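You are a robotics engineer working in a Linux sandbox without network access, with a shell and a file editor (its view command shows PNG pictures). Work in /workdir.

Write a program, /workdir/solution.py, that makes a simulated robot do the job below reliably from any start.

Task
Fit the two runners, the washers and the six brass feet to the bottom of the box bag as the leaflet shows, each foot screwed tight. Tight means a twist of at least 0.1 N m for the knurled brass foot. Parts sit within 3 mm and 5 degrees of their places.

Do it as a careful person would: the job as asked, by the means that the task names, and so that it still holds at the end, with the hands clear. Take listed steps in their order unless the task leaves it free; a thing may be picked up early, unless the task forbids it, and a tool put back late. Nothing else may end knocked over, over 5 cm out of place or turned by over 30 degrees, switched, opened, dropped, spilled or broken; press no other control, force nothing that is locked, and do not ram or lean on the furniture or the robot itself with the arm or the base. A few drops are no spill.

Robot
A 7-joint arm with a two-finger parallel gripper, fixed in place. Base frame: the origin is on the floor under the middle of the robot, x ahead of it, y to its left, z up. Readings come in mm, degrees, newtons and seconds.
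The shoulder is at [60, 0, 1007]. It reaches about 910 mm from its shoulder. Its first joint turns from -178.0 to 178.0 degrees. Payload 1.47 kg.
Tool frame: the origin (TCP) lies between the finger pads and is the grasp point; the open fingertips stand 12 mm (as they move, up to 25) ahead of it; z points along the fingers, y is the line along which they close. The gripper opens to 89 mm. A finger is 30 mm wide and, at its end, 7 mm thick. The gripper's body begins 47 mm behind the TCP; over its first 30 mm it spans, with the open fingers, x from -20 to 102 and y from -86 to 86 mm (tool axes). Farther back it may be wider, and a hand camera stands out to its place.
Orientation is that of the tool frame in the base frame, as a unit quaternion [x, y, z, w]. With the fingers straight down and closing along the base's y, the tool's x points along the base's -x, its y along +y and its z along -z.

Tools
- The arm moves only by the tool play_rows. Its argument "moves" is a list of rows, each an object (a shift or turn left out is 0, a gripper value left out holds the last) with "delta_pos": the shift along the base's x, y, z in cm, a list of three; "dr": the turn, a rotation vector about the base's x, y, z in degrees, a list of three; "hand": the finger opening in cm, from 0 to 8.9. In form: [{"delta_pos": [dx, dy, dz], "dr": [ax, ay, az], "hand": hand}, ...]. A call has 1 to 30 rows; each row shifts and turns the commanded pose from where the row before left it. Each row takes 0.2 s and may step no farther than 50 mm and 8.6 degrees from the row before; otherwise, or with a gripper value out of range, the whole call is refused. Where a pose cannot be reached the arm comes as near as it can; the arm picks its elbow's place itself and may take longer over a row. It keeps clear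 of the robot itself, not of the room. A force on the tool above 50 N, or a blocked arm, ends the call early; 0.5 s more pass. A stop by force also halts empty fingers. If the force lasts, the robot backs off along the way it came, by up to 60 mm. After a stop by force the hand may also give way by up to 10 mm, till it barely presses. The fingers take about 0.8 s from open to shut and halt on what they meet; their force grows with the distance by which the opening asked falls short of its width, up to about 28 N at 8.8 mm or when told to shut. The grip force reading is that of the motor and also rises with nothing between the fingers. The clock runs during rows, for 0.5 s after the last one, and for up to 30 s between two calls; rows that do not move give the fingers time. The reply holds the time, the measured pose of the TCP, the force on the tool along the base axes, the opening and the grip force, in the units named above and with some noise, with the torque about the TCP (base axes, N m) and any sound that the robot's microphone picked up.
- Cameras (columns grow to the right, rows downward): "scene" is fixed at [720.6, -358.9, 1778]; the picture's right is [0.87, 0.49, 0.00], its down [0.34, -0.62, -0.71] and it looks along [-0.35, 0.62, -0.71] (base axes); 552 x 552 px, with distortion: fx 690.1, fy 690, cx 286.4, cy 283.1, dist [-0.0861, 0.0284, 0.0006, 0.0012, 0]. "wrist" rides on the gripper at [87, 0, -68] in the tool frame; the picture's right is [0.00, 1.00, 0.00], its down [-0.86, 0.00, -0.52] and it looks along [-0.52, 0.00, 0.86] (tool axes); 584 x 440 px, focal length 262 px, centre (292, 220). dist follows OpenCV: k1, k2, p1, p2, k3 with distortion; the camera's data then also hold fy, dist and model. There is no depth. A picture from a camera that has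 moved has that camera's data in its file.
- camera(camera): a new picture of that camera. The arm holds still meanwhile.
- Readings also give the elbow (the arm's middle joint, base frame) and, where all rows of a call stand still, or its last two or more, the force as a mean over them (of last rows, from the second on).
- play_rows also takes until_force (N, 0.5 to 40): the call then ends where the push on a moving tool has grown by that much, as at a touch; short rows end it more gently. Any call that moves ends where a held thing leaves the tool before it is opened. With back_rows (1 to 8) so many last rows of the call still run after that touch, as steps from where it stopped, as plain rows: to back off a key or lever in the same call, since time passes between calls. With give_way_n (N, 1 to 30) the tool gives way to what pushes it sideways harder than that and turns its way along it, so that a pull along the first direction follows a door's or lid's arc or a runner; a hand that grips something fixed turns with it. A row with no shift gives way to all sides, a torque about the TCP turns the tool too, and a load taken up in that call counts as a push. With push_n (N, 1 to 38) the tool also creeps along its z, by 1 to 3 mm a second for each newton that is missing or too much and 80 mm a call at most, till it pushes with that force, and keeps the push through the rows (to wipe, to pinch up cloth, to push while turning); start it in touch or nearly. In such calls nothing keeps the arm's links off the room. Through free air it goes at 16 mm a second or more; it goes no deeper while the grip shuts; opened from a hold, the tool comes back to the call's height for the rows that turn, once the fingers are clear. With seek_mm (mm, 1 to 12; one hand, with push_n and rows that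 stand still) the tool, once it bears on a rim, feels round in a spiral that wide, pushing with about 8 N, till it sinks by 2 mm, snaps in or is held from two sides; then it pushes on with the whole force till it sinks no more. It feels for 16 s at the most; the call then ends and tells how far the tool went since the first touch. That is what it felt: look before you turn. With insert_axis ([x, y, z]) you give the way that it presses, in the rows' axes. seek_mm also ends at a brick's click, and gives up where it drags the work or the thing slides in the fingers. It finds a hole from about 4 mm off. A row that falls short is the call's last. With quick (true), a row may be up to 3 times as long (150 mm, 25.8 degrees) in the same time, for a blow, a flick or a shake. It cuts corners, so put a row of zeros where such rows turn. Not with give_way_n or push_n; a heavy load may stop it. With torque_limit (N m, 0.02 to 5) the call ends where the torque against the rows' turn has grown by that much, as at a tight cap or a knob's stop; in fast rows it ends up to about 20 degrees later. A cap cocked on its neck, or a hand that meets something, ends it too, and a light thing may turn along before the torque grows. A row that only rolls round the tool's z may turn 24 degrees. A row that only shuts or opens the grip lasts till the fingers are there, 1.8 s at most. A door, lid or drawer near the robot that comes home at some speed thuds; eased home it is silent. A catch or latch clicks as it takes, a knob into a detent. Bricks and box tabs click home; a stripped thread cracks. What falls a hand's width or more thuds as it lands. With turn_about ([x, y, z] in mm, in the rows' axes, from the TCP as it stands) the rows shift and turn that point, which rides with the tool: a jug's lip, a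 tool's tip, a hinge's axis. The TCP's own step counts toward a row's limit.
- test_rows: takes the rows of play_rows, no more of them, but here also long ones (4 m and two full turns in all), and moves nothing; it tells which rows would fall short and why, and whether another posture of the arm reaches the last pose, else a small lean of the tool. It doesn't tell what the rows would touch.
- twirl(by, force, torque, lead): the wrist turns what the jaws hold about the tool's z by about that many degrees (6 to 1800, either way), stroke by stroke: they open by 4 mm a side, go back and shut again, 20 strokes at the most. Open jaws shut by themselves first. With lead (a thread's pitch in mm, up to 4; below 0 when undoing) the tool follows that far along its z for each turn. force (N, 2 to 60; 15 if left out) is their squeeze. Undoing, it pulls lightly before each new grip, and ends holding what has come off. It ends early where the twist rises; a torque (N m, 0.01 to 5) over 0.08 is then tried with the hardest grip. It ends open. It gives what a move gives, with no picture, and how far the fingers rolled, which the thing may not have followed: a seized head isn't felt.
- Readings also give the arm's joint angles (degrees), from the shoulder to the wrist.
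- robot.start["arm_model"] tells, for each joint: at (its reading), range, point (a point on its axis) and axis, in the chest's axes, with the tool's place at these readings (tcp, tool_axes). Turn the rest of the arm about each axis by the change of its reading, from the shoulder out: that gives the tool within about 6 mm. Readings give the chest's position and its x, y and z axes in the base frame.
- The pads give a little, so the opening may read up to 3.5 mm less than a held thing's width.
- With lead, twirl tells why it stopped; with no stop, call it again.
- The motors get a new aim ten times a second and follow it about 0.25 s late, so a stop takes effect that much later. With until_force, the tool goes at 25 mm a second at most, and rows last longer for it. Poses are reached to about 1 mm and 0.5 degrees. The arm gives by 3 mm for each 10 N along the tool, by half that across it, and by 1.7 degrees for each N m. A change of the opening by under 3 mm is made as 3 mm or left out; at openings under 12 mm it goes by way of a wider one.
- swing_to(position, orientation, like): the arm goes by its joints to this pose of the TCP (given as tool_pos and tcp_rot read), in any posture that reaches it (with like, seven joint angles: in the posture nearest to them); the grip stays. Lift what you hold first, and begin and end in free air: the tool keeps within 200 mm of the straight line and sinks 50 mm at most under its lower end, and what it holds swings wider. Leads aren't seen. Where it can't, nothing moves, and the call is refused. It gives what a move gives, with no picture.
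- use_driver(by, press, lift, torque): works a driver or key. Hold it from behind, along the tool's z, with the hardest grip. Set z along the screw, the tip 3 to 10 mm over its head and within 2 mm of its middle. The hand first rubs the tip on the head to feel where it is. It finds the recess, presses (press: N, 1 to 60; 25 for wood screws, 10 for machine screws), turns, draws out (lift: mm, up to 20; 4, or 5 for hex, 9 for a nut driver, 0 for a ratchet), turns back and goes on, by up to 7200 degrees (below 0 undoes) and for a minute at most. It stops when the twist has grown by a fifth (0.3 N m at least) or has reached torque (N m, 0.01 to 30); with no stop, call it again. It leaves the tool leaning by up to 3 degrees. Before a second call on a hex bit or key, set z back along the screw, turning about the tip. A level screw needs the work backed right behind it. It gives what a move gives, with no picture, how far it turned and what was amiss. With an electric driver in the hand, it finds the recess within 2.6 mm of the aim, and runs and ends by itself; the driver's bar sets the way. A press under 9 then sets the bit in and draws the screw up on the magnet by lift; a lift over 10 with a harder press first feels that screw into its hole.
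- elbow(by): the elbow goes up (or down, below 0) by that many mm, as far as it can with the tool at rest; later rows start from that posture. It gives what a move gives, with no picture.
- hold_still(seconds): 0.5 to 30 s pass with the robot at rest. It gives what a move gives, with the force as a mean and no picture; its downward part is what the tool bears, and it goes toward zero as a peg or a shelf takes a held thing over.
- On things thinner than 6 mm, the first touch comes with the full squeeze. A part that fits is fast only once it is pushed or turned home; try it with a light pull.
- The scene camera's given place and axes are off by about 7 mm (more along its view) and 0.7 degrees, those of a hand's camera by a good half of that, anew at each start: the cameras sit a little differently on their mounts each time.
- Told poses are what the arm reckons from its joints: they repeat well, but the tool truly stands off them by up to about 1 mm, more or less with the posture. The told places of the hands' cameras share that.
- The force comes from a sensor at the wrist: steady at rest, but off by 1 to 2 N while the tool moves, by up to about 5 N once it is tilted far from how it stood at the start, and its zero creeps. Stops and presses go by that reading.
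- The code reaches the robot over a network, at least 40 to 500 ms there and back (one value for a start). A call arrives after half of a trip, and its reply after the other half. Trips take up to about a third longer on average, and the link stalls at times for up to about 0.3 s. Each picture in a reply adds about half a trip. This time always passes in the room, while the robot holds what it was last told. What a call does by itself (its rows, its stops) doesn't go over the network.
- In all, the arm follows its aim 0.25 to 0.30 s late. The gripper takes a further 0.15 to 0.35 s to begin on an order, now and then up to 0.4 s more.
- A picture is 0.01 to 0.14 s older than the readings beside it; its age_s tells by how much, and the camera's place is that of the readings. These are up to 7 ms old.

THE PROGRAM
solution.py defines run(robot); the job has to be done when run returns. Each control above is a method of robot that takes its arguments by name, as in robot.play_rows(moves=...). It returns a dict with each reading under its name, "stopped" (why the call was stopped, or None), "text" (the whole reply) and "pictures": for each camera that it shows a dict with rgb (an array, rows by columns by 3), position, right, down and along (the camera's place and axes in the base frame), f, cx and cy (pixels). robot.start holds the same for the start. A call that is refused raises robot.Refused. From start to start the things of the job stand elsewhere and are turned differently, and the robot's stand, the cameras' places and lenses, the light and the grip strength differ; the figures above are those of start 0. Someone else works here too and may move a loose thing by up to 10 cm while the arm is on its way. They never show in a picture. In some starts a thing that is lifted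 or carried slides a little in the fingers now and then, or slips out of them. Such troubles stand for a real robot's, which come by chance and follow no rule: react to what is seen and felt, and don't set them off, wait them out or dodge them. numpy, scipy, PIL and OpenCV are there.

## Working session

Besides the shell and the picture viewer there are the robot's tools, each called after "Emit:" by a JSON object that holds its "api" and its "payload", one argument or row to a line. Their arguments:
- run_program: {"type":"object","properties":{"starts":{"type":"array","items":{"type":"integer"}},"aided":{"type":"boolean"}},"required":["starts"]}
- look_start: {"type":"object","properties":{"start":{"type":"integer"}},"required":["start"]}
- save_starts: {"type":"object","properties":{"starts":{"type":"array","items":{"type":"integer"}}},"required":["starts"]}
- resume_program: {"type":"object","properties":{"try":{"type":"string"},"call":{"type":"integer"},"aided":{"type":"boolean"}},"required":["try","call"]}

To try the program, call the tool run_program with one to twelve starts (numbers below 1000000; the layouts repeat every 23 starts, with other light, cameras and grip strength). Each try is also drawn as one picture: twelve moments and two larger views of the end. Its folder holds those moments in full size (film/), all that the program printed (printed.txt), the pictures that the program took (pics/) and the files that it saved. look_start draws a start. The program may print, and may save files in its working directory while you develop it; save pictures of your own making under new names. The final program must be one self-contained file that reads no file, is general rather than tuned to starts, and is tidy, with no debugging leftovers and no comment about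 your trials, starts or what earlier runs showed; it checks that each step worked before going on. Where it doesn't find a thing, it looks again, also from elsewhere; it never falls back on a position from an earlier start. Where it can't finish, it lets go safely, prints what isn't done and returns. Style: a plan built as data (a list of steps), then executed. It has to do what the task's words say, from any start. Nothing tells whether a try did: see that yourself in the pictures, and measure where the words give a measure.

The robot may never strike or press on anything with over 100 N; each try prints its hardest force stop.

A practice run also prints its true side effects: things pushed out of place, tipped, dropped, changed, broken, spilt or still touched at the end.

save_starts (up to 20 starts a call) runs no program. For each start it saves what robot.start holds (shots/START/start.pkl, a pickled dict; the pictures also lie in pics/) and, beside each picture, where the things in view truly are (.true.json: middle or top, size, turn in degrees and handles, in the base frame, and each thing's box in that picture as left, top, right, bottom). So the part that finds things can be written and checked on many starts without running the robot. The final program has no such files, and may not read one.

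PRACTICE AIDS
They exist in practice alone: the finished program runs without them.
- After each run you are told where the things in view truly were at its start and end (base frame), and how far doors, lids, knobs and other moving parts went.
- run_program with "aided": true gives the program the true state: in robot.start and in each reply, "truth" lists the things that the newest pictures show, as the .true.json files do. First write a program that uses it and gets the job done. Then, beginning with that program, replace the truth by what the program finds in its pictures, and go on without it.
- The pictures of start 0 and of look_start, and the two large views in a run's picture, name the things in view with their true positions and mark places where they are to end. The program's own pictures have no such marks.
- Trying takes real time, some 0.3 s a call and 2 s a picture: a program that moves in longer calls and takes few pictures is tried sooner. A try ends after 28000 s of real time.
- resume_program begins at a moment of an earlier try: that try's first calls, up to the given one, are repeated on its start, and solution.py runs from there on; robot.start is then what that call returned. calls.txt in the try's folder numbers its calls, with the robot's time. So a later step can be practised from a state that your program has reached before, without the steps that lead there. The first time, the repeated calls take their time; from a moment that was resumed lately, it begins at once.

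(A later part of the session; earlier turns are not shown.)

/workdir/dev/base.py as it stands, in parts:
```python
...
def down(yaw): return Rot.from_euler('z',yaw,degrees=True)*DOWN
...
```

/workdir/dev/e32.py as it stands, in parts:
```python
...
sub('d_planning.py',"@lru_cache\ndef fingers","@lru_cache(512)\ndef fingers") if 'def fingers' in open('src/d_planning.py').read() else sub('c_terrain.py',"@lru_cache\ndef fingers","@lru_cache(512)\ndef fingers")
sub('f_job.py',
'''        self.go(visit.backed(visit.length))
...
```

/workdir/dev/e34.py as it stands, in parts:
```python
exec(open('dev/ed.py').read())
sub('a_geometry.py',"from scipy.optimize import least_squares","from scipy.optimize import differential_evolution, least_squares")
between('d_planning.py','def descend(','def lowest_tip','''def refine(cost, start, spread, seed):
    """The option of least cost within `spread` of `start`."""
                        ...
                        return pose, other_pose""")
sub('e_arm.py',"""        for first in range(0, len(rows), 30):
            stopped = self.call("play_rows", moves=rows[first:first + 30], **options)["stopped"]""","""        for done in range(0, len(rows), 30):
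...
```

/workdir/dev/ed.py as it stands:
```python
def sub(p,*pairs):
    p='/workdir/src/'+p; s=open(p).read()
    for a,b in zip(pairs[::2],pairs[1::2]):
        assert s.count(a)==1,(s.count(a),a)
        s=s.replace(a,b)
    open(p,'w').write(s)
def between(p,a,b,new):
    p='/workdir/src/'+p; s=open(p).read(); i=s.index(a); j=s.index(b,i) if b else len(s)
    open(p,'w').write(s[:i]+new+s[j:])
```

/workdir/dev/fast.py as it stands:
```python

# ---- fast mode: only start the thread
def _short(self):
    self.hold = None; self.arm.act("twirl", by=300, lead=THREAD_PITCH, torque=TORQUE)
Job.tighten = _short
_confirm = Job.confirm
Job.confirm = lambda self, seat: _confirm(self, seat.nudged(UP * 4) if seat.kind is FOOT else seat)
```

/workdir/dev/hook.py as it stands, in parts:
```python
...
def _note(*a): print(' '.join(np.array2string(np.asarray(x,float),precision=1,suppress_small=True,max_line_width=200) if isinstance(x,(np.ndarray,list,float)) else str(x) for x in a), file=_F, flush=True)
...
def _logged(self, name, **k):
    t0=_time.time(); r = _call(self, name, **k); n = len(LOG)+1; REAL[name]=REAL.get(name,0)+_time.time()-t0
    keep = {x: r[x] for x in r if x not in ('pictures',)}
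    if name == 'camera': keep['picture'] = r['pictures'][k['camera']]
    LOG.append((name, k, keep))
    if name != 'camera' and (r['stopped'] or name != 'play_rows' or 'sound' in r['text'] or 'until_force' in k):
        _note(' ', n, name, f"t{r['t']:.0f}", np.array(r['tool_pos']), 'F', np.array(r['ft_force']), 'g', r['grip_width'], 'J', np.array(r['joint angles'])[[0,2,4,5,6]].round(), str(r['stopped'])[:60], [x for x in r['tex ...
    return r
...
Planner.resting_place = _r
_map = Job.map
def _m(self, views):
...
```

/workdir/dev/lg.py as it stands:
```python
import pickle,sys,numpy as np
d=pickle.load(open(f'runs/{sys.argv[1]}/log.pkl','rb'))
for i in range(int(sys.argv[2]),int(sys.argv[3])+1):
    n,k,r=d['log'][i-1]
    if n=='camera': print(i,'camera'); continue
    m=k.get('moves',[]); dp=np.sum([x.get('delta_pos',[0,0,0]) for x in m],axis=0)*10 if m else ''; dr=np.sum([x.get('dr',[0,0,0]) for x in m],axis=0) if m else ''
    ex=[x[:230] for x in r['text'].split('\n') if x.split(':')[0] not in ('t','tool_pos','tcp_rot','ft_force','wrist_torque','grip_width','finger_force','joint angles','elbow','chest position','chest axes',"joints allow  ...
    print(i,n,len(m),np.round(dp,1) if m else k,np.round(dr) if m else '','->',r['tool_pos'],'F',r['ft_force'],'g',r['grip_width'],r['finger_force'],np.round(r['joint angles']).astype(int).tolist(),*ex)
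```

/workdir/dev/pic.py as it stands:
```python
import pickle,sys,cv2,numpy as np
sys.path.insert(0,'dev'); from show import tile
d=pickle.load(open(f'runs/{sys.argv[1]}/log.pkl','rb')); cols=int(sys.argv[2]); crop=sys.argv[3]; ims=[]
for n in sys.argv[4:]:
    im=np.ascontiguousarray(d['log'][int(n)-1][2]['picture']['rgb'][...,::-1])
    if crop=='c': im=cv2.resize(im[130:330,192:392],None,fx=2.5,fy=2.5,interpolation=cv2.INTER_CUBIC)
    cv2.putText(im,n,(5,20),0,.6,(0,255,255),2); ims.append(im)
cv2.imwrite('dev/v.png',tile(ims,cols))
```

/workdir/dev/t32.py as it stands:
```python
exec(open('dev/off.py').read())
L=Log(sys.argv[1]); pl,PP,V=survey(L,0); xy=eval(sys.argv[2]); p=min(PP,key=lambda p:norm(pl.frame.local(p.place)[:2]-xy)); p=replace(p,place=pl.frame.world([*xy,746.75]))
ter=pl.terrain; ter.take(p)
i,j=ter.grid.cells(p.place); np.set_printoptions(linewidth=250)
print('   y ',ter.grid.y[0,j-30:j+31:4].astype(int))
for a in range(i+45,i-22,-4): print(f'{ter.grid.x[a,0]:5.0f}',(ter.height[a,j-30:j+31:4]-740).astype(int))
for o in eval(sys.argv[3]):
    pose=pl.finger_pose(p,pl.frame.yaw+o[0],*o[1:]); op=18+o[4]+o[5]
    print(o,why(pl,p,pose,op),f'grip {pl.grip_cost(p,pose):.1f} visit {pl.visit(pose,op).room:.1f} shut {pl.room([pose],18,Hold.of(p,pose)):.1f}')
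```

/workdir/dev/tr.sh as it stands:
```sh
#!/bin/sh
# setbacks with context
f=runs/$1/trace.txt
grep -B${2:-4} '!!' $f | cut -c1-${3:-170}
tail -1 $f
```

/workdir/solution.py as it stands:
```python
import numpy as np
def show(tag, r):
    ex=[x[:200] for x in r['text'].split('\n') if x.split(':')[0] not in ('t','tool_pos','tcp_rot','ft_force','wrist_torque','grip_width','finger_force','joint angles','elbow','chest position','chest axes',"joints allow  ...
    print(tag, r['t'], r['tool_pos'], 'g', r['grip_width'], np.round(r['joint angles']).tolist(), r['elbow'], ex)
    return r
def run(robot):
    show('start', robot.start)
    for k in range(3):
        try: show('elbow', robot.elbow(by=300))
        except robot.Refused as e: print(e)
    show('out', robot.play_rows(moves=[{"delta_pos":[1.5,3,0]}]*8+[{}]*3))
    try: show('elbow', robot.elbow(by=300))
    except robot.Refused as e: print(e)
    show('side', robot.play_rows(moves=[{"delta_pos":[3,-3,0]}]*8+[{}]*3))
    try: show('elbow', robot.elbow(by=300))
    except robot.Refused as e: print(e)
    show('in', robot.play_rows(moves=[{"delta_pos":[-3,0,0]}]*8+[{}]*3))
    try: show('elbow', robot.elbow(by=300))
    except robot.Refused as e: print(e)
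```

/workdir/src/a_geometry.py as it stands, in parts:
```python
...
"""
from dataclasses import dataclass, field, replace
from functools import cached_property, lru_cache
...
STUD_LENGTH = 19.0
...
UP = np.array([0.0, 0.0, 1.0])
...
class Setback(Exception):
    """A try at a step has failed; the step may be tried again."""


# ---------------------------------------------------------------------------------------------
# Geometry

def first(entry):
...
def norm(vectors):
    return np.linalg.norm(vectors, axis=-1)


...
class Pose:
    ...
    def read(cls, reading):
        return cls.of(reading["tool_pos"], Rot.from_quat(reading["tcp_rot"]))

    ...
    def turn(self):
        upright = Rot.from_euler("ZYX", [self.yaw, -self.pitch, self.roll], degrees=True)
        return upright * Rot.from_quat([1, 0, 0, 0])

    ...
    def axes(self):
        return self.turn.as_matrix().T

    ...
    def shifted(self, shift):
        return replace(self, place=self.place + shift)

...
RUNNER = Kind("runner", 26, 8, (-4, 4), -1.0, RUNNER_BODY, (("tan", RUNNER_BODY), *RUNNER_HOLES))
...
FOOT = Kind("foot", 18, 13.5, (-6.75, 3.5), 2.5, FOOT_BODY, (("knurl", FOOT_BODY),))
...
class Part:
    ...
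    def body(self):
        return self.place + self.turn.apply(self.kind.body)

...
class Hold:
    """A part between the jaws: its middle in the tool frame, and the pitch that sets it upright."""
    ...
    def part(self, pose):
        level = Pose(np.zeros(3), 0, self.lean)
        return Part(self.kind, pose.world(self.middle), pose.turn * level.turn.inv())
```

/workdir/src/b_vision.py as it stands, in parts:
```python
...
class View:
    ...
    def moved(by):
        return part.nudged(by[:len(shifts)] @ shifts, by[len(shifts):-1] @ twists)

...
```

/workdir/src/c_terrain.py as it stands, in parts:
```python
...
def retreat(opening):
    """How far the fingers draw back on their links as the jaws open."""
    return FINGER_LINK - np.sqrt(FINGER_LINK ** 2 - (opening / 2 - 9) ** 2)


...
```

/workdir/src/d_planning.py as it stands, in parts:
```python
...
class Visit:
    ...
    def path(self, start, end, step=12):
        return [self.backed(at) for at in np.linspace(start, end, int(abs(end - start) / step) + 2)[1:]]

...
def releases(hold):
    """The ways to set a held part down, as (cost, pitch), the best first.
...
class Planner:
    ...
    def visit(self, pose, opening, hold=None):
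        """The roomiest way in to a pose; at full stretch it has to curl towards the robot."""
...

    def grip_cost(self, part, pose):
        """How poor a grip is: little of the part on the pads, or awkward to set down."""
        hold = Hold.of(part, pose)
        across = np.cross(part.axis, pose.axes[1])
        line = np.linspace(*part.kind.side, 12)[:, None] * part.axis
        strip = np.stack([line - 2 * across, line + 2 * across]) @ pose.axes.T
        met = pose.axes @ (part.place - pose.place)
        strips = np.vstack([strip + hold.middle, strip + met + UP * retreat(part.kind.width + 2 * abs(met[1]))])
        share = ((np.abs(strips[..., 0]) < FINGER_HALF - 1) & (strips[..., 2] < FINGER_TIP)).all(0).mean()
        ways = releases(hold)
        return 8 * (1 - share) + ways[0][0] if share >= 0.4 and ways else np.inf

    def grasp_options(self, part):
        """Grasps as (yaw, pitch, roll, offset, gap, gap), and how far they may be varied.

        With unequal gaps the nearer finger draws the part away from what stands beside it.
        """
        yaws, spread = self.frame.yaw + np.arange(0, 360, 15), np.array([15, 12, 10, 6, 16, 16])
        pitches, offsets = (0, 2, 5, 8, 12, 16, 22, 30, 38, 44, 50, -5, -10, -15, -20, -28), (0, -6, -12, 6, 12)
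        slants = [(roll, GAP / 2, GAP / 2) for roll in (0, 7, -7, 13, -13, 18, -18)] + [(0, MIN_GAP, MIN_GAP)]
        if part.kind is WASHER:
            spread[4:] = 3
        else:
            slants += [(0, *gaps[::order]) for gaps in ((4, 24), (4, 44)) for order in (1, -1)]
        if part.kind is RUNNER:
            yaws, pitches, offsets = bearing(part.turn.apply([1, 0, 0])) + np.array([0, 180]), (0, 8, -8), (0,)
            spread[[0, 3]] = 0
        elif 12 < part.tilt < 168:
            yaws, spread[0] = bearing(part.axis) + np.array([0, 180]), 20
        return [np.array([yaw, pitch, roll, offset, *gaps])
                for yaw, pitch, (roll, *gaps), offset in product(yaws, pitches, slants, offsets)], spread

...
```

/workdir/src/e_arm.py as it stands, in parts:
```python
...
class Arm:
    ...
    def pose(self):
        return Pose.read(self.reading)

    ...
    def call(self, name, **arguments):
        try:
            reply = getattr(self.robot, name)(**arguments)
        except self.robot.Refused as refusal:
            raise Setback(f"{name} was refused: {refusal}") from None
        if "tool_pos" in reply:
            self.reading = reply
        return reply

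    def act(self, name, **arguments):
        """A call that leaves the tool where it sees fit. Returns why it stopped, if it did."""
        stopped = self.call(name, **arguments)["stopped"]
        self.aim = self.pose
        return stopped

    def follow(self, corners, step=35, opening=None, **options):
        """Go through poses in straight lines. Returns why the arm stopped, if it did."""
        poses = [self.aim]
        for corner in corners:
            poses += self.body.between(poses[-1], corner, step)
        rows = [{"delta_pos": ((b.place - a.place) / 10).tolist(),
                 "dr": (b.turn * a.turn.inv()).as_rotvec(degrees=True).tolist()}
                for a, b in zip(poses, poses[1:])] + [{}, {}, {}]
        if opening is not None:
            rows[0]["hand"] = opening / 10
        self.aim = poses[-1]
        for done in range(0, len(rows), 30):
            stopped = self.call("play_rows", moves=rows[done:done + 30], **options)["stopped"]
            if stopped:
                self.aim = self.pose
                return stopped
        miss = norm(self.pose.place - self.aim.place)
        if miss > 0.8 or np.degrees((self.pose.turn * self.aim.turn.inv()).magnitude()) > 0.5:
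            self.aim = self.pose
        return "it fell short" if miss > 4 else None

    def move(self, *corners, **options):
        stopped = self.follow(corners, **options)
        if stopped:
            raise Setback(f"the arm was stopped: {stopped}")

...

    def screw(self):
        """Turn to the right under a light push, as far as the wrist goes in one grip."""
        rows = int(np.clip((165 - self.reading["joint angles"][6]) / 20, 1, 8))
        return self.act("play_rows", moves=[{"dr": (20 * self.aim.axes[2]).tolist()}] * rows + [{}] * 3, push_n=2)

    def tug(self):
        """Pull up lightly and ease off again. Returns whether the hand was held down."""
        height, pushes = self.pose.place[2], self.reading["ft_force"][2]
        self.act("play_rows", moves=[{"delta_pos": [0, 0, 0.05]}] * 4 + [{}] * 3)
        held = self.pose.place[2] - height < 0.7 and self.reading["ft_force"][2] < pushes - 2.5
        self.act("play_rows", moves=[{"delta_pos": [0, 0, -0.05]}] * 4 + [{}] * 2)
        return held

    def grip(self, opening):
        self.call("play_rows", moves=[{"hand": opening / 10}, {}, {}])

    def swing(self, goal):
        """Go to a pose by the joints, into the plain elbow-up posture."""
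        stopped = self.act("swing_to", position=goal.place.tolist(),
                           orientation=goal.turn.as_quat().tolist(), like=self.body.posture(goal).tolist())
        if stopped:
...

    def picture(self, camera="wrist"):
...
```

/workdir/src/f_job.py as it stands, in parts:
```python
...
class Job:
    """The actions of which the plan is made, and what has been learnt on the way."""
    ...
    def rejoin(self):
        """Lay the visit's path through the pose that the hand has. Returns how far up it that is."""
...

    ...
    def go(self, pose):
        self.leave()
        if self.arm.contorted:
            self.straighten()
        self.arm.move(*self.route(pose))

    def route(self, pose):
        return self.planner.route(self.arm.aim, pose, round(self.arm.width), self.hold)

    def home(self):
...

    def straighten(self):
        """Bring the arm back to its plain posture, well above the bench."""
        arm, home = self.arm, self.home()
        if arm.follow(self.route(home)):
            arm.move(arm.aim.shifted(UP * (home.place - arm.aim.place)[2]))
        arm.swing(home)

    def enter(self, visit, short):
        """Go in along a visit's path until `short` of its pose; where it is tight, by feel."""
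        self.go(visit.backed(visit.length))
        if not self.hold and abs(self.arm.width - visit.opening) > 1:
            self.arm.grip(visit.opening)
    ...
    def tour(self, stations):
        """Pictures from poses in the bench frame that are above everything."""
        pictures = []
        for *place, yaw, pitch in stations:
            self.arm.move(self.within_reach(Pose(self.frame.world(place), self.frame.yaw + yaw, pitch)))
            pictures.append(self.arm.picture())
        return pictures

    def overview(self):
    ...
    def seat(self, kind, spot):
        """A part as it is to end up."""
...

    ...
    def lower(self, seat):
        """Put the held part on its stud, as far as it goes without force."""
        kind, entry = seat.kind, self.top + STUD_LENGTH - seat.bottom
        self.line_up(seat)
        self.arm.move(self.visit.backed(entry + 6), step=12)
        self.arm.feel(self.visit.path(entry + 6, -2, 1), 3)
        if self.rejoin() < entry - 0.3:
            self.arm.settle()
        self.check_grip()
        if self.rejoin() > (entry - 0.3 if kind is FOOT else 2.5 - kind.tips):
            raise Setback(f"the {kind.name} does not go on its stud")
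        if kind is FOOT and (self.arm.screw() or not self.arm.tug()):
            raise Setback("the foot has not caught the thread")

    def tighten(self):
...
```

```bash
cd /workdir && cat > /tmp/e5.py <<'EOF'
import sys; sys.path.insert(0,'dev')
from ed import *
between('e_arm.py','    def screw(self','    def grip(self','''    def lift_elbow(self):
        """The elbow drifts aside as the arm moves about; the plans take it to be at its highest."""
        if abs(self.reading["joint angles"][2]) > 20:
            self.act("elbow", by=300)

''')
sub('f_job.py',
'''        if self.arm.contorted:
            self.straighten()
        self.arm.move(*self.route(pose))
''','''        if self.arm.contorted:
            self.straighten()
        self.arm.move(*self.route(pose))
        self.arm.lift_elbow()
''',
'''        arm, home = self.arm, self.home()
        if arm.follow(self.route(home)):
            arm.move(arm.aim.shifted(UP * (home.place - arm.aim.place)[2]))
        arm.swing(home)
''','''        arm, home = self.arm, self.home()
        arm.lift_elbow()
        if arm.contorted:
            if arm.follow(self.route(home)):
                arm.move(arm.aim.shifted(UP * (home.place - arm.aim.place)[2]))
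            arm.lift_elbow()
            with suppress(Refusal):
                arm.swing(home)
''',
'''            pictures.append(self.arm.picture())
''','''            pictures.append(self.arm.picture())
            self.arm.lift_elbow()
''',
'''        if self.rejoin() > (entry - 0.3 if kind is FOOT else 2.5 - kind.tips):
            raise Setback(f"the {kind.name} does not go on its stud")
        if kind is FOOT and (self.arm.screw() or not self.arm.tug()):
            raise Setback("the foot has not caught the thread")
''','''        if self.rejoin() > (3.5 if kind is RUNNER else entry - 0.8):
            raise Setback(f"the {kind.name} does not go on its stud")
''')
sub('e_arm.py','''            raise Setback(f"{name} was refused: {refusal}") from None''','''            raise Refusal(f"{name} was refused: {refusal}") from None''')
sub('a_geometry.py','''from dataclasses import''','''from contextlib import suppress
from dataclasses import''',
'''    """A try at a step has failed; the step may be tried again."""
''','''    """A try at a step has failed; the step may be tried again."""


class Refusal(Setback):
    """The robot has turned a call down, and nothing has moved."""
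''')
EOF
python3 /tmp/e5.py; python3 - <<'EOF'
s=open('/workdir/dev/hook.py').read()
s=s.replace("_map = Job.map","""_lower = Job.lower
def _l(self, seat):
    try: _lower(self, seat)
    finally:
        if self.visit: _note('    depth', seat.kind.name, f'{self.top + STUD_LENGTH - seat.bottom - self.rejoin():.1f}', f'lean {np.degrees(np.arccos(-self.visit.pose.axes[2,2])):.1f}')
Job.lower = _l
_map = Job.map""",1)
s=s.replace("'until_force' in k):","'until_force' in k or 'push_n' in k):").replace("[[0,2,4,5,6]]","[[0,1,2,4,5,6]]")
open('/workdir/dev/hook.py','w').write(s)
EOF
./build.sh; cat dev/fast.py >> solution.py; dev/tr.sh 027_start13 5 | tail -62 | cut -c1-180
```

```text
    189 last_look washer shift [-0.  0.  0.] tilt 0.0 err 0.27 true-est [ 0.5  0.6 -0. ] tilt 0
  190 play_rows t376 [457.7 295.7 777.5] F [0.2 0.1 0.2] g 35.2 J [ 22.  15. -10.  36.  -1.] None []
    195 line_up washer shift [-0.9 -0.2 -0.7] tilt 1.5 err 0.70 true-est [1.7 0.4 0.7] tilt 0
    195 bag_shift stud shift [-0.6 -0.3  0. ] tilt 0.0 err 0.48 
  197 play_rows t389 [408.8 394.4 902.4] F [ 0.1 -0.2  0.8] g 22.1 J [28. 22. -7. 56.  8.] stopped in row 14: the force on the tool changed by as much  []
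  !! 198 the washer does not go on its stud
    202 line_up washer shift [-1.4 -0.7 -0.1] tilt 4.8 err 0.63 true-est [2.5 1.6 2.2] tilt 3
    202 bag_shift stud shift [-0.9 -0.5  0. ] tilt 0.0 err 0.68 
  204 play_rows t402 [408.6 395.1 901. ] F [0.4 0.1 0.4] g 22.1 J [28. 22. -7. 54.  8.] stopped in row 15: the force on the tool changed by as much  []
  !! 205 the washer does not go on its stud
--
    221 locate foot [422.7 163.  747.8] shift [ 0.1 -0.3 -0.3] tilt 0 true-est [ 0.1  0.3 -0.6] tilt 0
    grasp [-189.6 -259.3  747.6] yaw -15 p 0 r 0 o 30 room 12 slack 172 [ 0.   0.  20.7] lean -0
    224 last_look foot shift [0.3 0.3 0. ] tilt 0.0 err 0.35 true-est [-0.2  0.  -0.6] tilt 0
  225 play_rows t443 [423.8 162.9 768. ] F [ 0.4 -0.1  0.3] g 30.1 J [11. 13. -5. 27. -3.] None []
  227 play_rows t446 [422.4 162.6 875.7] F [ 0.2 -0.2  0.1] g 0. J [10. 14.  2. 46. -8.] stopped in row 5: the held thing left the tool; the commande []
  !! 227 the arm was stopped: stopped in row 5: the held thing left the tool; the commanded pose is now the measured one
    map 244 [0, 0, 6] edge 328. top 863.6 [ 0.8 -1.5  0.7  0.5 -0.2 -0.2]
    249 locate foot [215.  539.  747.8] shift [-0.4 -0.1 -0.6] tilt 0 true-est [ 0.3  0.1 -0.3] tilt 0
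    grasp [-70.6 153.8 747.3] yaw 101 p -12 r -8 o 48 room 8 slack 182 [ 0.3  0.  23.7] lean -12
    253 last_look foot shift [-0.1 -0.   0. ] tilt 0.0 err 0.56 true-est [ 0.4  0.1 -0.3] tilt 0
  254 play_rows t529 [206.1 536.2 771.3] F [0.4 0.1 0.5] g 48. J [ 49.  33. -46.  47. -36.] None []
  !! 255 the jaws shut to 0 mm instead of on the foot
--
    357 locate foot [389.3 191.6 751.6] shift [ 0.3 -0.7 -2.7] tilt 90 true-est [-0.5  1.1  0.1] tilt 87
    grasp [-193.2 -215.8  748.9] yaw -56 p -13 r -0 o 40 room 8 slack 209 [-4.7  0.  21.6] lean 77
    361 last_look foot shift [ 1.2 -0.5  0. ] tilt 90.0 err 0.48 true-est [-1.8  1.6  0.1] tilt 87
  362 play_rows t837 [401.1 188.1 769.2] F [0.3 0.2 0.3] g 40. J [30. -4. 13. 42. 26.] None []
  364 play_rows t841 [431.2 182.3 901.3] F [ 0.3  0.3 -0.1] g 0. J [28. -6.  8. 65. 29.] stopped in row 6: the held thing left the tool; the commande []
  !! 364 the arm was stopped: stopped in row 6: the held thing left the tool; the commanded pose is now the measured one
--
    487 locate foot [216.  540.  748.2] shift [ 0.1 -0.2 -1.2] tilt 0 true-est [-0.1  0.2  0. ] tilt 0
    grasp [-69.  153.5 747. ] yaw 99 p -2 r -11 o 49 room 7 slack 211 [-0.3  0.  23.3] lean -2
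    491 last_look foot shift [-0.3  0.   0. ] tilt 0.0 err 0.44 true-est [0.2 0.1 0. ] tilt 0
  492 play_rows t1198 [209.  531.7 771.1] F [0.4 0.5 0. ] g 48.8 J [ 76.  -1. -13.  25. -58.] None []
  493 play_rows t1200 [208.8 533.8 776.1] F [0.3 0.4 1.5] g 0. J [ 76.  -1. -13.  25. -57.] stopped in row 1: the held thing left the tool; the commande []
  !! 493 the jaws shut to 0 mm instead of on the foot
  !! 495 the arm was stopped: it fell short
    map 511 [0, 0, 2] edge 328. top 863.6 [ 0.8 -1.5  0.7  0.5 -0.2 -0.2]
    516 locate foot [388.7 668.6 752.7] None
  !! 516 the foot is not where it was seen
--
  519 hold_still t1252 [ 268.1  318.3 1029.6] F [ 0.3  0.7 -0.1] g 30.4 J [55.  1.  1. 73. -0.] None []
    map 535 [0, 0, 2] edge 328. top 863.6 [ 0.8 -1.5  0.7  0.5 -0.2 -0.2]
  538 swing_to t1283 [ 267.6  318.3 1029.7] F [0.3 0.5 0.1] g 29.6 J [55.  2.  0. 73. -0.] None []
  539 hold_still t1284 [ 267.6  318.4 1030.1] F [0.2 0.5 0.1] g 29.6 J [55.  2.  1. 73. -1.] None []
    543 locate foot [283.1 590.9 748.6] None
  !! 543 the foot is not where it was seen
real 1814 calls 601 t 1458.1 {'play_rows': 1121, 'camera': 74, 'swing_to': 10, 'hold_still': 4, 'twirl': 323}
```

```bash
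cd /workdir && python3 dev/lg.py 027_start13 253 256 | cut -c1-330; python3 dev/lg.py 027_start13 491 497 | cut -c1-330; python3 dev/t32.py 027_start13 "(-70,153.5)" "[(101,-12,-8,0,4,26)]"; python3 dev/pic.py 027_start13 3 f 249 253 491
```

```text
253 camera
254 play_rows 19 [  7.   -0.1 -29.1] [0. 0. 0.] -> [206.1, 536.2, 771.3] F [0.4, 0.1, 0.5] g 48.0 0.1 [49, 36, 33, 108, -46, 47, -36] mean force: [0.37, -0.01, 0.41]
255 play_rows 3 [0 0 0] [0 0 0] -> [205.3, 537.9, 776.3] F [-0.3, -1.2, 9.0] g 0.0 22.0 [49, 36, 33, 108, -46, 48, -36] mean force: [-0.13, -0.83, 6.83]
256 play_rows 3 [0 0 0] [0 0 0] -> [205.3, 538.1, 776.2] F [0.4, -0.1, 0.3] g 30.1 0.0 [49, 36, 33, 108, -46, 48, -36] mean force: [0.43, -0.21, 0.57]
491 camera
492 play_rows 19 [  3.9   4.  -29.4] [0. 0. 0.] -> [209.0, 531.7, 771.1] F [0.4, 0.5, 0.0] g 48.8 0.1 [76, 28, -1, 118, -13, 25, -58] mean force: [0.4, 0.59, 0.03]
493 play_rows 3 [0 0 0] [0 0 0] -> [208.8, 533.8, 776.1] F [0.3, 0.4, 1.5] g 0.0 22.4 [76, 27, -1, 118, -13, 25, -57] mean force: [0.09, 0.34, 3.08] stopped in row 1: the held thing left the tool; the commanded pose is now the measured one
494 play_rows 3 [0 0 0] [0 0 0] -> [208.8, 533.9, 776.1] F [0.4, 0.6, 0.1] g 30.1 0.1 [76, 27, -1, 118, -13, 25, -57] mean force: [0.27, 0.42, 0.52]
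495 play_rows 10 [-24.3 -22.8 168.9] [ 0. -0. -0.] -> [184.7, 510.3, 944.4] F [0.3, 0.5, 0.1] g 30.1 0.0 [75, 5, 4, 117, -9, 48, -60] mean force: [0.24, 0.41, 0.11]
496 play_rows 15 [  83.  -192.1   85.6] [ -0.  10. -87.] -> [266.7, 319.0, 1029.8] F [0.5, 0.4, 0.3] g 30.1 0.1 [64, -19, -6, 126, -2, 73, 2] mean force: [0.38, 0.2, 0.13]
497 play_rows 3 [0 0 0] [0 0 0] -> [266.7, 319.0, 1029.8] F [0.3, 0.5, 0.3] g 88.8 0.0 [64, -19, -6, 126, -2, 73, 2] mean force: [0.33, 0.41, 0.21]
   y  [ 94 102 110 118 126 134 142 150 158 166 174 182 190 198 206 214]
   20 [123 123 123 123  62  62   0   0   0   0   8   8  20  20  20   8]
   12 [123 123 123 123  62  62   0   0   0   0   8   8  20  20  20   8]
    4 [123 123 123 123  62  62   0   0   0   0   8   8  20  20   8   8]
   -4 [123 123 123 123  62  62   0   0   0   0   8   8   8   8   8   8]
  -12 [123 123 123 123  62  62   0   0   0   0   8   8   8   8   8   8]
  -20 [123 123 123 123  62  62   0   0   0   0   8   8   8   8   8   8]
  -28 [123 123 123 123  62  62   0   0   0   0   8   8   8   8   8   8]
  -36 [123 123 123 123  62  62   0   0   0   0   8   8  20  20   8   8]
  -44 [123 123 123 123  62  62   0   0   0   0   8   8  20  20  20   8]
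  -52 [123 123 123  62  62  62   0   0   0   0   8   8  20  20  20   8]
  -60 [123 123 123  62  62  62   8   0   0   8   8   8   8   8   8   8]
  -68 [62 62 62 62 62 62  0  0  0  0  8  8  8  8  8  8]
  -76 [62 62 62 62 62 62  0  0  0  0  8  8  8  8  8  8]
  -84 [0 8 8 8 8 0 0 0 0 0 8 8 8 8 8 8]
  -92 [ 0  0  0  0  0  0  0  0  0  0  8  8  8 20  8  8]
 -100 [ 0  0  0  0  0  0  0  0  0  0  8  8 20 20 20  8]
 -108 [ 0  0  0  0  0  0  0  0  0  0  8  8 20 20 20  8]
(101, -12, -8, 0, 4, 26) room 1.2 at [-83.2 135.5 747.7] tool [-15.  -27.5  22.9] reach True slack 169 bend 36 grip inf visit 1.2 shut -4.4
```

View /workdir/dev/v.png

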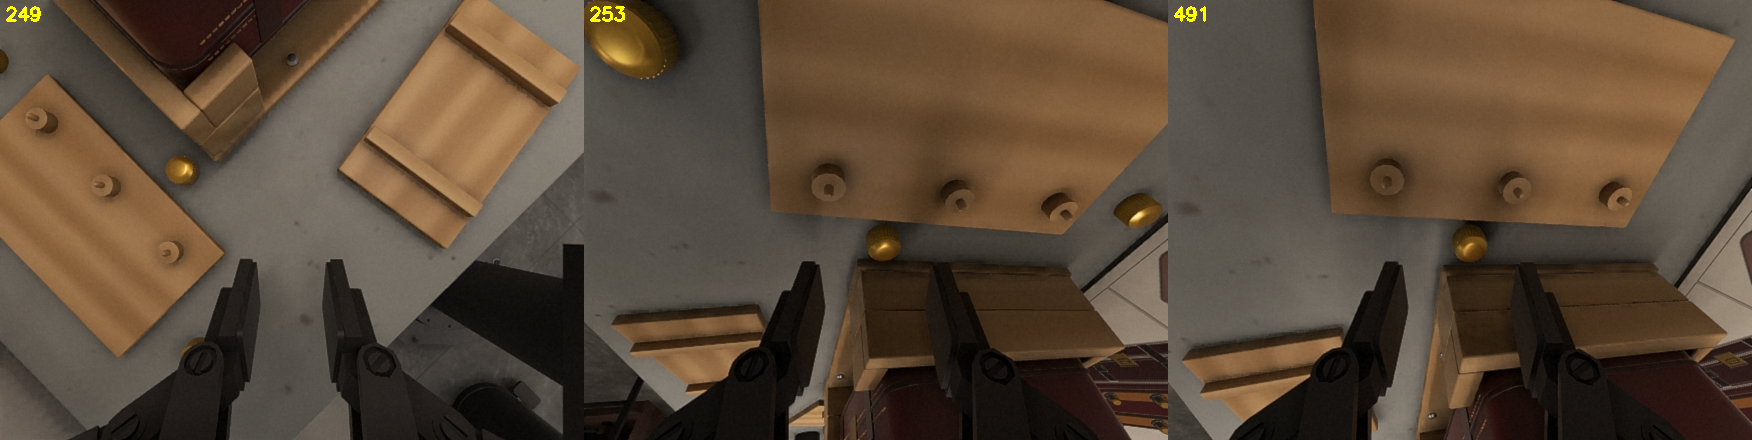

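```bash
cd /workdir && cat > /tmp/e6.py <<'EOF'
import sys; sys.path.insert(0,'dev')
from ed import *
between('d_planning.py','    def grip_cost(self','    def grasp_options','''    def grip_cost(self, part, pose):
        """How poor a grip is: little of the part on a pad, or awkward to set down."""
        hold, kind = Hold.of(part, pose), part.kind
        across = np.cross(part.axis, pose.axes[1])
        line = np.linspace(*kind.side, 24)[:, None] * part.axis
        strip = np.stack([line - 2 * across, line + 2 * across]) @ pose.axes.T
        flank = pose.axes @ np.cross(across, part.axis) * kind.width / 2
        met = pose.axes @ (part.place - pose.place)
        touches = np.array([hold.middle - flank, hold.middle + flank,
                            met + np.sign(met[1]) * flank + UP * retreat(kind.width + 2 * abs(met[1]))])
        points = strip + touches[:, None, None]
        share = ((np.abs(points[..., 0]) < FINGER_HALF - 1) & (points[..., 2] < FINGER_TIP)).all(1).mean(1).min()
        ways = releases(hold)
        return 8 * (1 - share) + 100 * max(0.55 - share, 0) + ways[0][0] if share >= 0.3 and ways else np.inf

''')
between('e_arm.py','    def follow(self','    def move(self','''    def play(self, rows, **options):
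        """Play rows that should end at the aim. Returns why the arm stopped short of it, if it did."""
        for done in range(0, len(rows), 30):
            stopped = self.call("play_rows", moves=rows[done:done + 30], **options)["stopped"]
            if stopped:
                self.aim = self.pose
                return stopped
        miss = norm(self.pose.place - self.aim.place)
        if miss > 0.8 or np.degrees((self.pose.turn * self.aim.turn.inv()).magnitude()) > 0.5:
            self.aim = self.pose
        return "it fell short" if miss > 4 else None

    def follow(self, corners, step=35, **options):
        """Go through poses in straight lines. Returns why the arm stopped, if it did."""
        poses = [self.aim]
        for corner in corners:
            poses += self.body.between(poses[-1], corner, step)
        rows = [{"delta_pos": ((b.place - a.place) / 10).tolist(),
                 "dr": (b.turn * a.turn.inv()).as_rotvec(degrees=True).tolist()}
                for a, b in zip(poses, poses[1:])]
        self.aim = poses[-1]
        return self.play(rows + [{}, {}, {}], **options)

''')
sub('e_arm.py','''        self.call("play_rows", moves=[{"hand": opening / 10}, {}, {}])''','''        self.play([{"hand": opening / 10}, {}, {}])''')
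EOF
python3 /tmp/e6.py; grep -n "opening=" src/f_job.py; ./build.sh; cat dev/fast.py >> solution.py; cat dev/t16.py; (for s in 027_start13 027_start17 027_start15 027_start7 027_start10 027_start6 027_start16 027_start21 027_start4 027_start22; do python3 dev/t16.py $s > /tmp/o_$s.txt 2>&1 & done; wait; cat /tmp/o_027*.txt | cut -c1-200); nproc
```

```text
exec(open('dev/off.py').read())
def desc(pl,p,v):
    h=Hold.of(p,v.pose); side=v.pose.axes[1]@(p.place-v.pose.place)
    return f'yaw{wrap(v.pose.yaw-pl.frame.yaw):.0f} p{v.pose.pitch:.0f} r{v.pose.roll:.0f} o{v.opening:.0f} s{side:.0f} x{h.middle[0]:.0f} z{h.middle[2]:.0f} room{v.room:.0f} sl{pl.body.slack(v.pose):.0f}'
class J(Job):
    def __init__(s,pl,top): s.frame,s.top=pl.frame,top
for s in sys.argv[1:]:
    if '_' in s:
        L=Log(s); pl,PP0,V=survey(L,0); fr,top=L.frame,L.top
        T=list({(o['name'],tuple(o['centre'])):o for n,k,r in L.log[:28] for o in r.get('truth') or []}.values())
    else:
        V,mount,fr,top,T=load13(int(s)); g=Grid(fr,(-300,280),(-440,380),1.5); PP0=[p for kind in STACK for p in detect(V[:7],kind,g,TABLE)]
    PP=[]
    for p in PP0:
        o=min(T,key=lambda o:norm(o['centre']-p.place))
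        if norm(o['centre']-p.place)>8: continue
        p=replace(p,place=np.array(o['centre'])-(0.25*UP if p.kind is FOOT else 0))
        if o['tilt']>20: p=replace(p,turn=Rot.from_euler('yz',[o['tilt'] if o['tilt']<170 and abs(o['tilt']-90)>10 else 90*round(o['tilt']/90),o['yaw']],degrees=True))
        PP.append(p)
    ter=Terrain(V[:7],fr,top,PP); body=Body(pickle.load(open(f'shots/{s.split("start")[-1]}/start.pkl','rb'))); pl=Planner(body,ter); job=J(pl,top)
    PP.sort(key=lambda p:(STACK.index(p.kind),fr.local(p.place)[0])); fst=True
    for p in PP:
        kind=p.kind; t0=time.time(); ter.take(p); out=[]; p0=p
        if kind is WASHER: ter.put(job.seat(RUNNER,(-37,0)))
        if kind is FOOT:
            for spot in product(STUD_ROWS,STUD_COLUMNS): ter.put(job.seat(WASHER,spot)); ter.put(job.seat(FOOT,spot))
        try:
            for k in range(4):
                pl.lookouts(p,0); v=pl.grasp(p,[]); h=Hold.of(p,v.pose); out.append(desc(pl,p,v)); 
                if k==0: v0=v
                if job.ready(h): break
                w=pl.resting_place(h,top,[]); q=h.part(w.pose); out.append(f'DOWN {fr.local(q.place)[:2].round()} yaw{wrap(w.pose.yaw-fr.yaw):.0f} p{w.pose.pitch:.0f} o{w.opening} tilt{q.tilt:.0f} room{w.room:.0f}')
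                lean=q.tilt-90*round(q.tilt/90); q=q.nudged(np.zeros(3),unit(np.cross(q.axis,UP)+1e-9)*lean); p=q.nudged(UP*(top-q.bottom))
        except Setback as e: out.append('FAIL '+str(e))
        if kind is RUNNER and fst: ter.put(job.seat(RUNNER,(37,0))); fst=False
        if 'FAIL' in out[-1] or v0.pose.roll or v0.room<5 or v0.opening!=kind.width+GAP or len(out)>3 or time.time()-t0>10:
            if len(out)==3 and 'FAIL' not in out[-1]: out=out[:1]+['+regrip']
            print(s[-2:],kind.name,fr.local(p0.place)[:2].round(),f't{p0.tilt:.0f}',' | '.join(out),f'{time.time()-t0:.0f}s',flush=True)
10 runner [-134.   -4.] t0 yaw103 p0 r-13 o38 s0 x-0 z20 room12 sl239 | +regrip 3s
10 foot [-12. 308.] t0 yaw90 p38 r0 o30 s0 x-12 z20 room7 sl14 | +regrip 85s
10 foot [   8. -311.] t0 yaw-90 p0 r0 o46 s10 x0 z20 room6 sl89 10s
13 foot [-70. 154.] t0 yaw93 p-0 r-6 o51 s5 x-0 z21 room3 sl194 | +regrip 217s
13 foot [ -59. -297.] t90 yaw-10 p-6 r4 o58 s2 x-6 z21 room8 sl153 | +regrip 17s
15 runner [-123.  -11.] t0 yaw85 p-0 r-16 o41 s-0 x0 z21 room8 sl224 | +regrip 98s
15 foot [137.  20.] t0 yaw45 p16 r0 o46 s-10 x-6 z22 room7 sl3 | +regrip 71s
15 foot [138. 198.] t0 yaw30 p30 r0 o30 s-0 x-6 z24 room9 sl7 | +regrip 44s
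15 foot [141. -62.] t0 yaw45 p12 r0 o30 s-0 x-0 z22 room7 sl8 | +regrip 22s
16 runner [-130.    0.] t0 yaw90 p0 r-13 o38 s-0 x-0 z20 room7 sl164 | +regrip 3s
16 foot [-227.   26.] t0 yaw0 p0 r0 o30 s0 x0 z21 room5 sl148 13s
16 foot [102. 174.] t0 yaw105 p0 r0 o46 s10 x-0 z20 room12 sl6 5s
16 foot [153. 250.] t0 yaw49 p27 r-0 o31 s-0 x-11 z21 room8 sl12 | +regrip 154s
17 runner [-126.  -23.] t0 yaw86 p-0 r-14 o36 s1 x-0 z20 room8 sl205 | +regrip 44s
17 foot [-176. -328.] t180 yaw81 p-21 r0 o53 s-1 x-2 z25 room8 sl240 | DOWN [0. 0.] yaw90 p56 o24.0 tilt103 room3 | yaw90 p-13 r-0 o24 s-0 x-5 z21 room3 sl72 | DOWN [0. 0.] yaw90 p56 o24.0 tilt21 room
17 foot [   2. -305.] t29 yaw99 p0 r13 o30 s-0 x-6 z21 room12 sl30 | +regrip 4s
17 foot [ 87. 285.] t0 yaw37 p25 r0 o36 s3 x-10 z21 room8 sl14 | +regrip 30s
17 foot [111.   8.] t0 yaw38 p6 r-1 o68 s-19 x-12 z20 room1 sl1 | +regrip 44s
21 runner [-138.   25.] t0 yaw80 p0 r-7 o38 s-0 x0 z17 room7 sl193 | +regrip 3s
21 foot [ 96. 208.] t0 yaw15 p5 r0 o30 s-0 x0 z21 room9 sl14 | +regrip 10s
22 runner [-126.   48.] t0 yaw88 p-2 r-15 o44 s-0 x0 z21 room8 sl59 | +regrip 61s
22 foot [-172. -218.] t0 yaw-30 p0 r0 o30 s0 x0 z21 room12 sl82 48s
22 foot [-162. -141.] t0 yaw-15 p0 r0 o30 s0 x0 z21 room12 sl65 75s
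t4 foot [-86. 298.] t0 yaw-90 p-10 r0 o30 s-0 x6 z21 room10 sl117 | +regrip 39s
t4 foot [-80. 145.] t0 yaw127 p-18 r-1 o49 s3 x10 z21 room4 sl185 | +regrip 187s
t6 runner [-131.    0.] t0 yaw90 p0 r-13 o38 s-0 x-0 z20 room8 sl138 | +regrip 3s
t6 foot [-232.  -60.] t0 yaw0 p0 r0 o30 s0 x0 z21 room12 sl74 60s
t6 foot [-182. -187.] t0 yaw0 p0 r0 o30 s0 x0 z21 room12 sl104 12s
t6 foot [131. 245.] t0 yaw30 p12 r0 o30 s0 x0 z22 room12 sl15 | +regrip 15s
t7 foot [ 79. 293.] t0 yaw20 p38 r-0 o32 s-1 x-10 z22 room8 sl5 | +regrip 161s
t7 foot [107. 209.] t0 yaw15 p30 r0 o30 s-0 x-6 z24 room11 sl13 | +regrip 43s
2
```

```bash
cd /workdir; ls; wc -l src/* solution.py; cat build.sh; cat dev/fast.py; ls runs 2>/dev/null | tail -5
```

```text
__pycache__
build.sh
dev
pics
runs
shots
solution.py
src
start0
   285 src/a_geometry.py
   335 src/b_vision.py
   228 src/c_terrain.py
   283 src/d_planning.py
    98 src/e_arm.py
   415 src/f_job.py
  1722 solution.py
  3366 total
#!/bin/sh
cat src/[a-z]_*.py > solution.py
[ "$1" = final ] || cat dev/hook.py >> solution.py
python3 -m py_compile solution.py

# ---- fast mode: only start the thread
def _short(self):
    self.hold = None; self.arm.act("twirl", by=300, lead=THREAD_PITCH, torque=TORQUE)
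Job.tighten = _short
_confirm = Job.confirm
Job.confirm = lambda self, seat: _confirm(self, seat.nudged(UP * 4) if seat.kind is FOOT else seat)
027_start6
027_start7
027_start8
027_start9
028_start6
```

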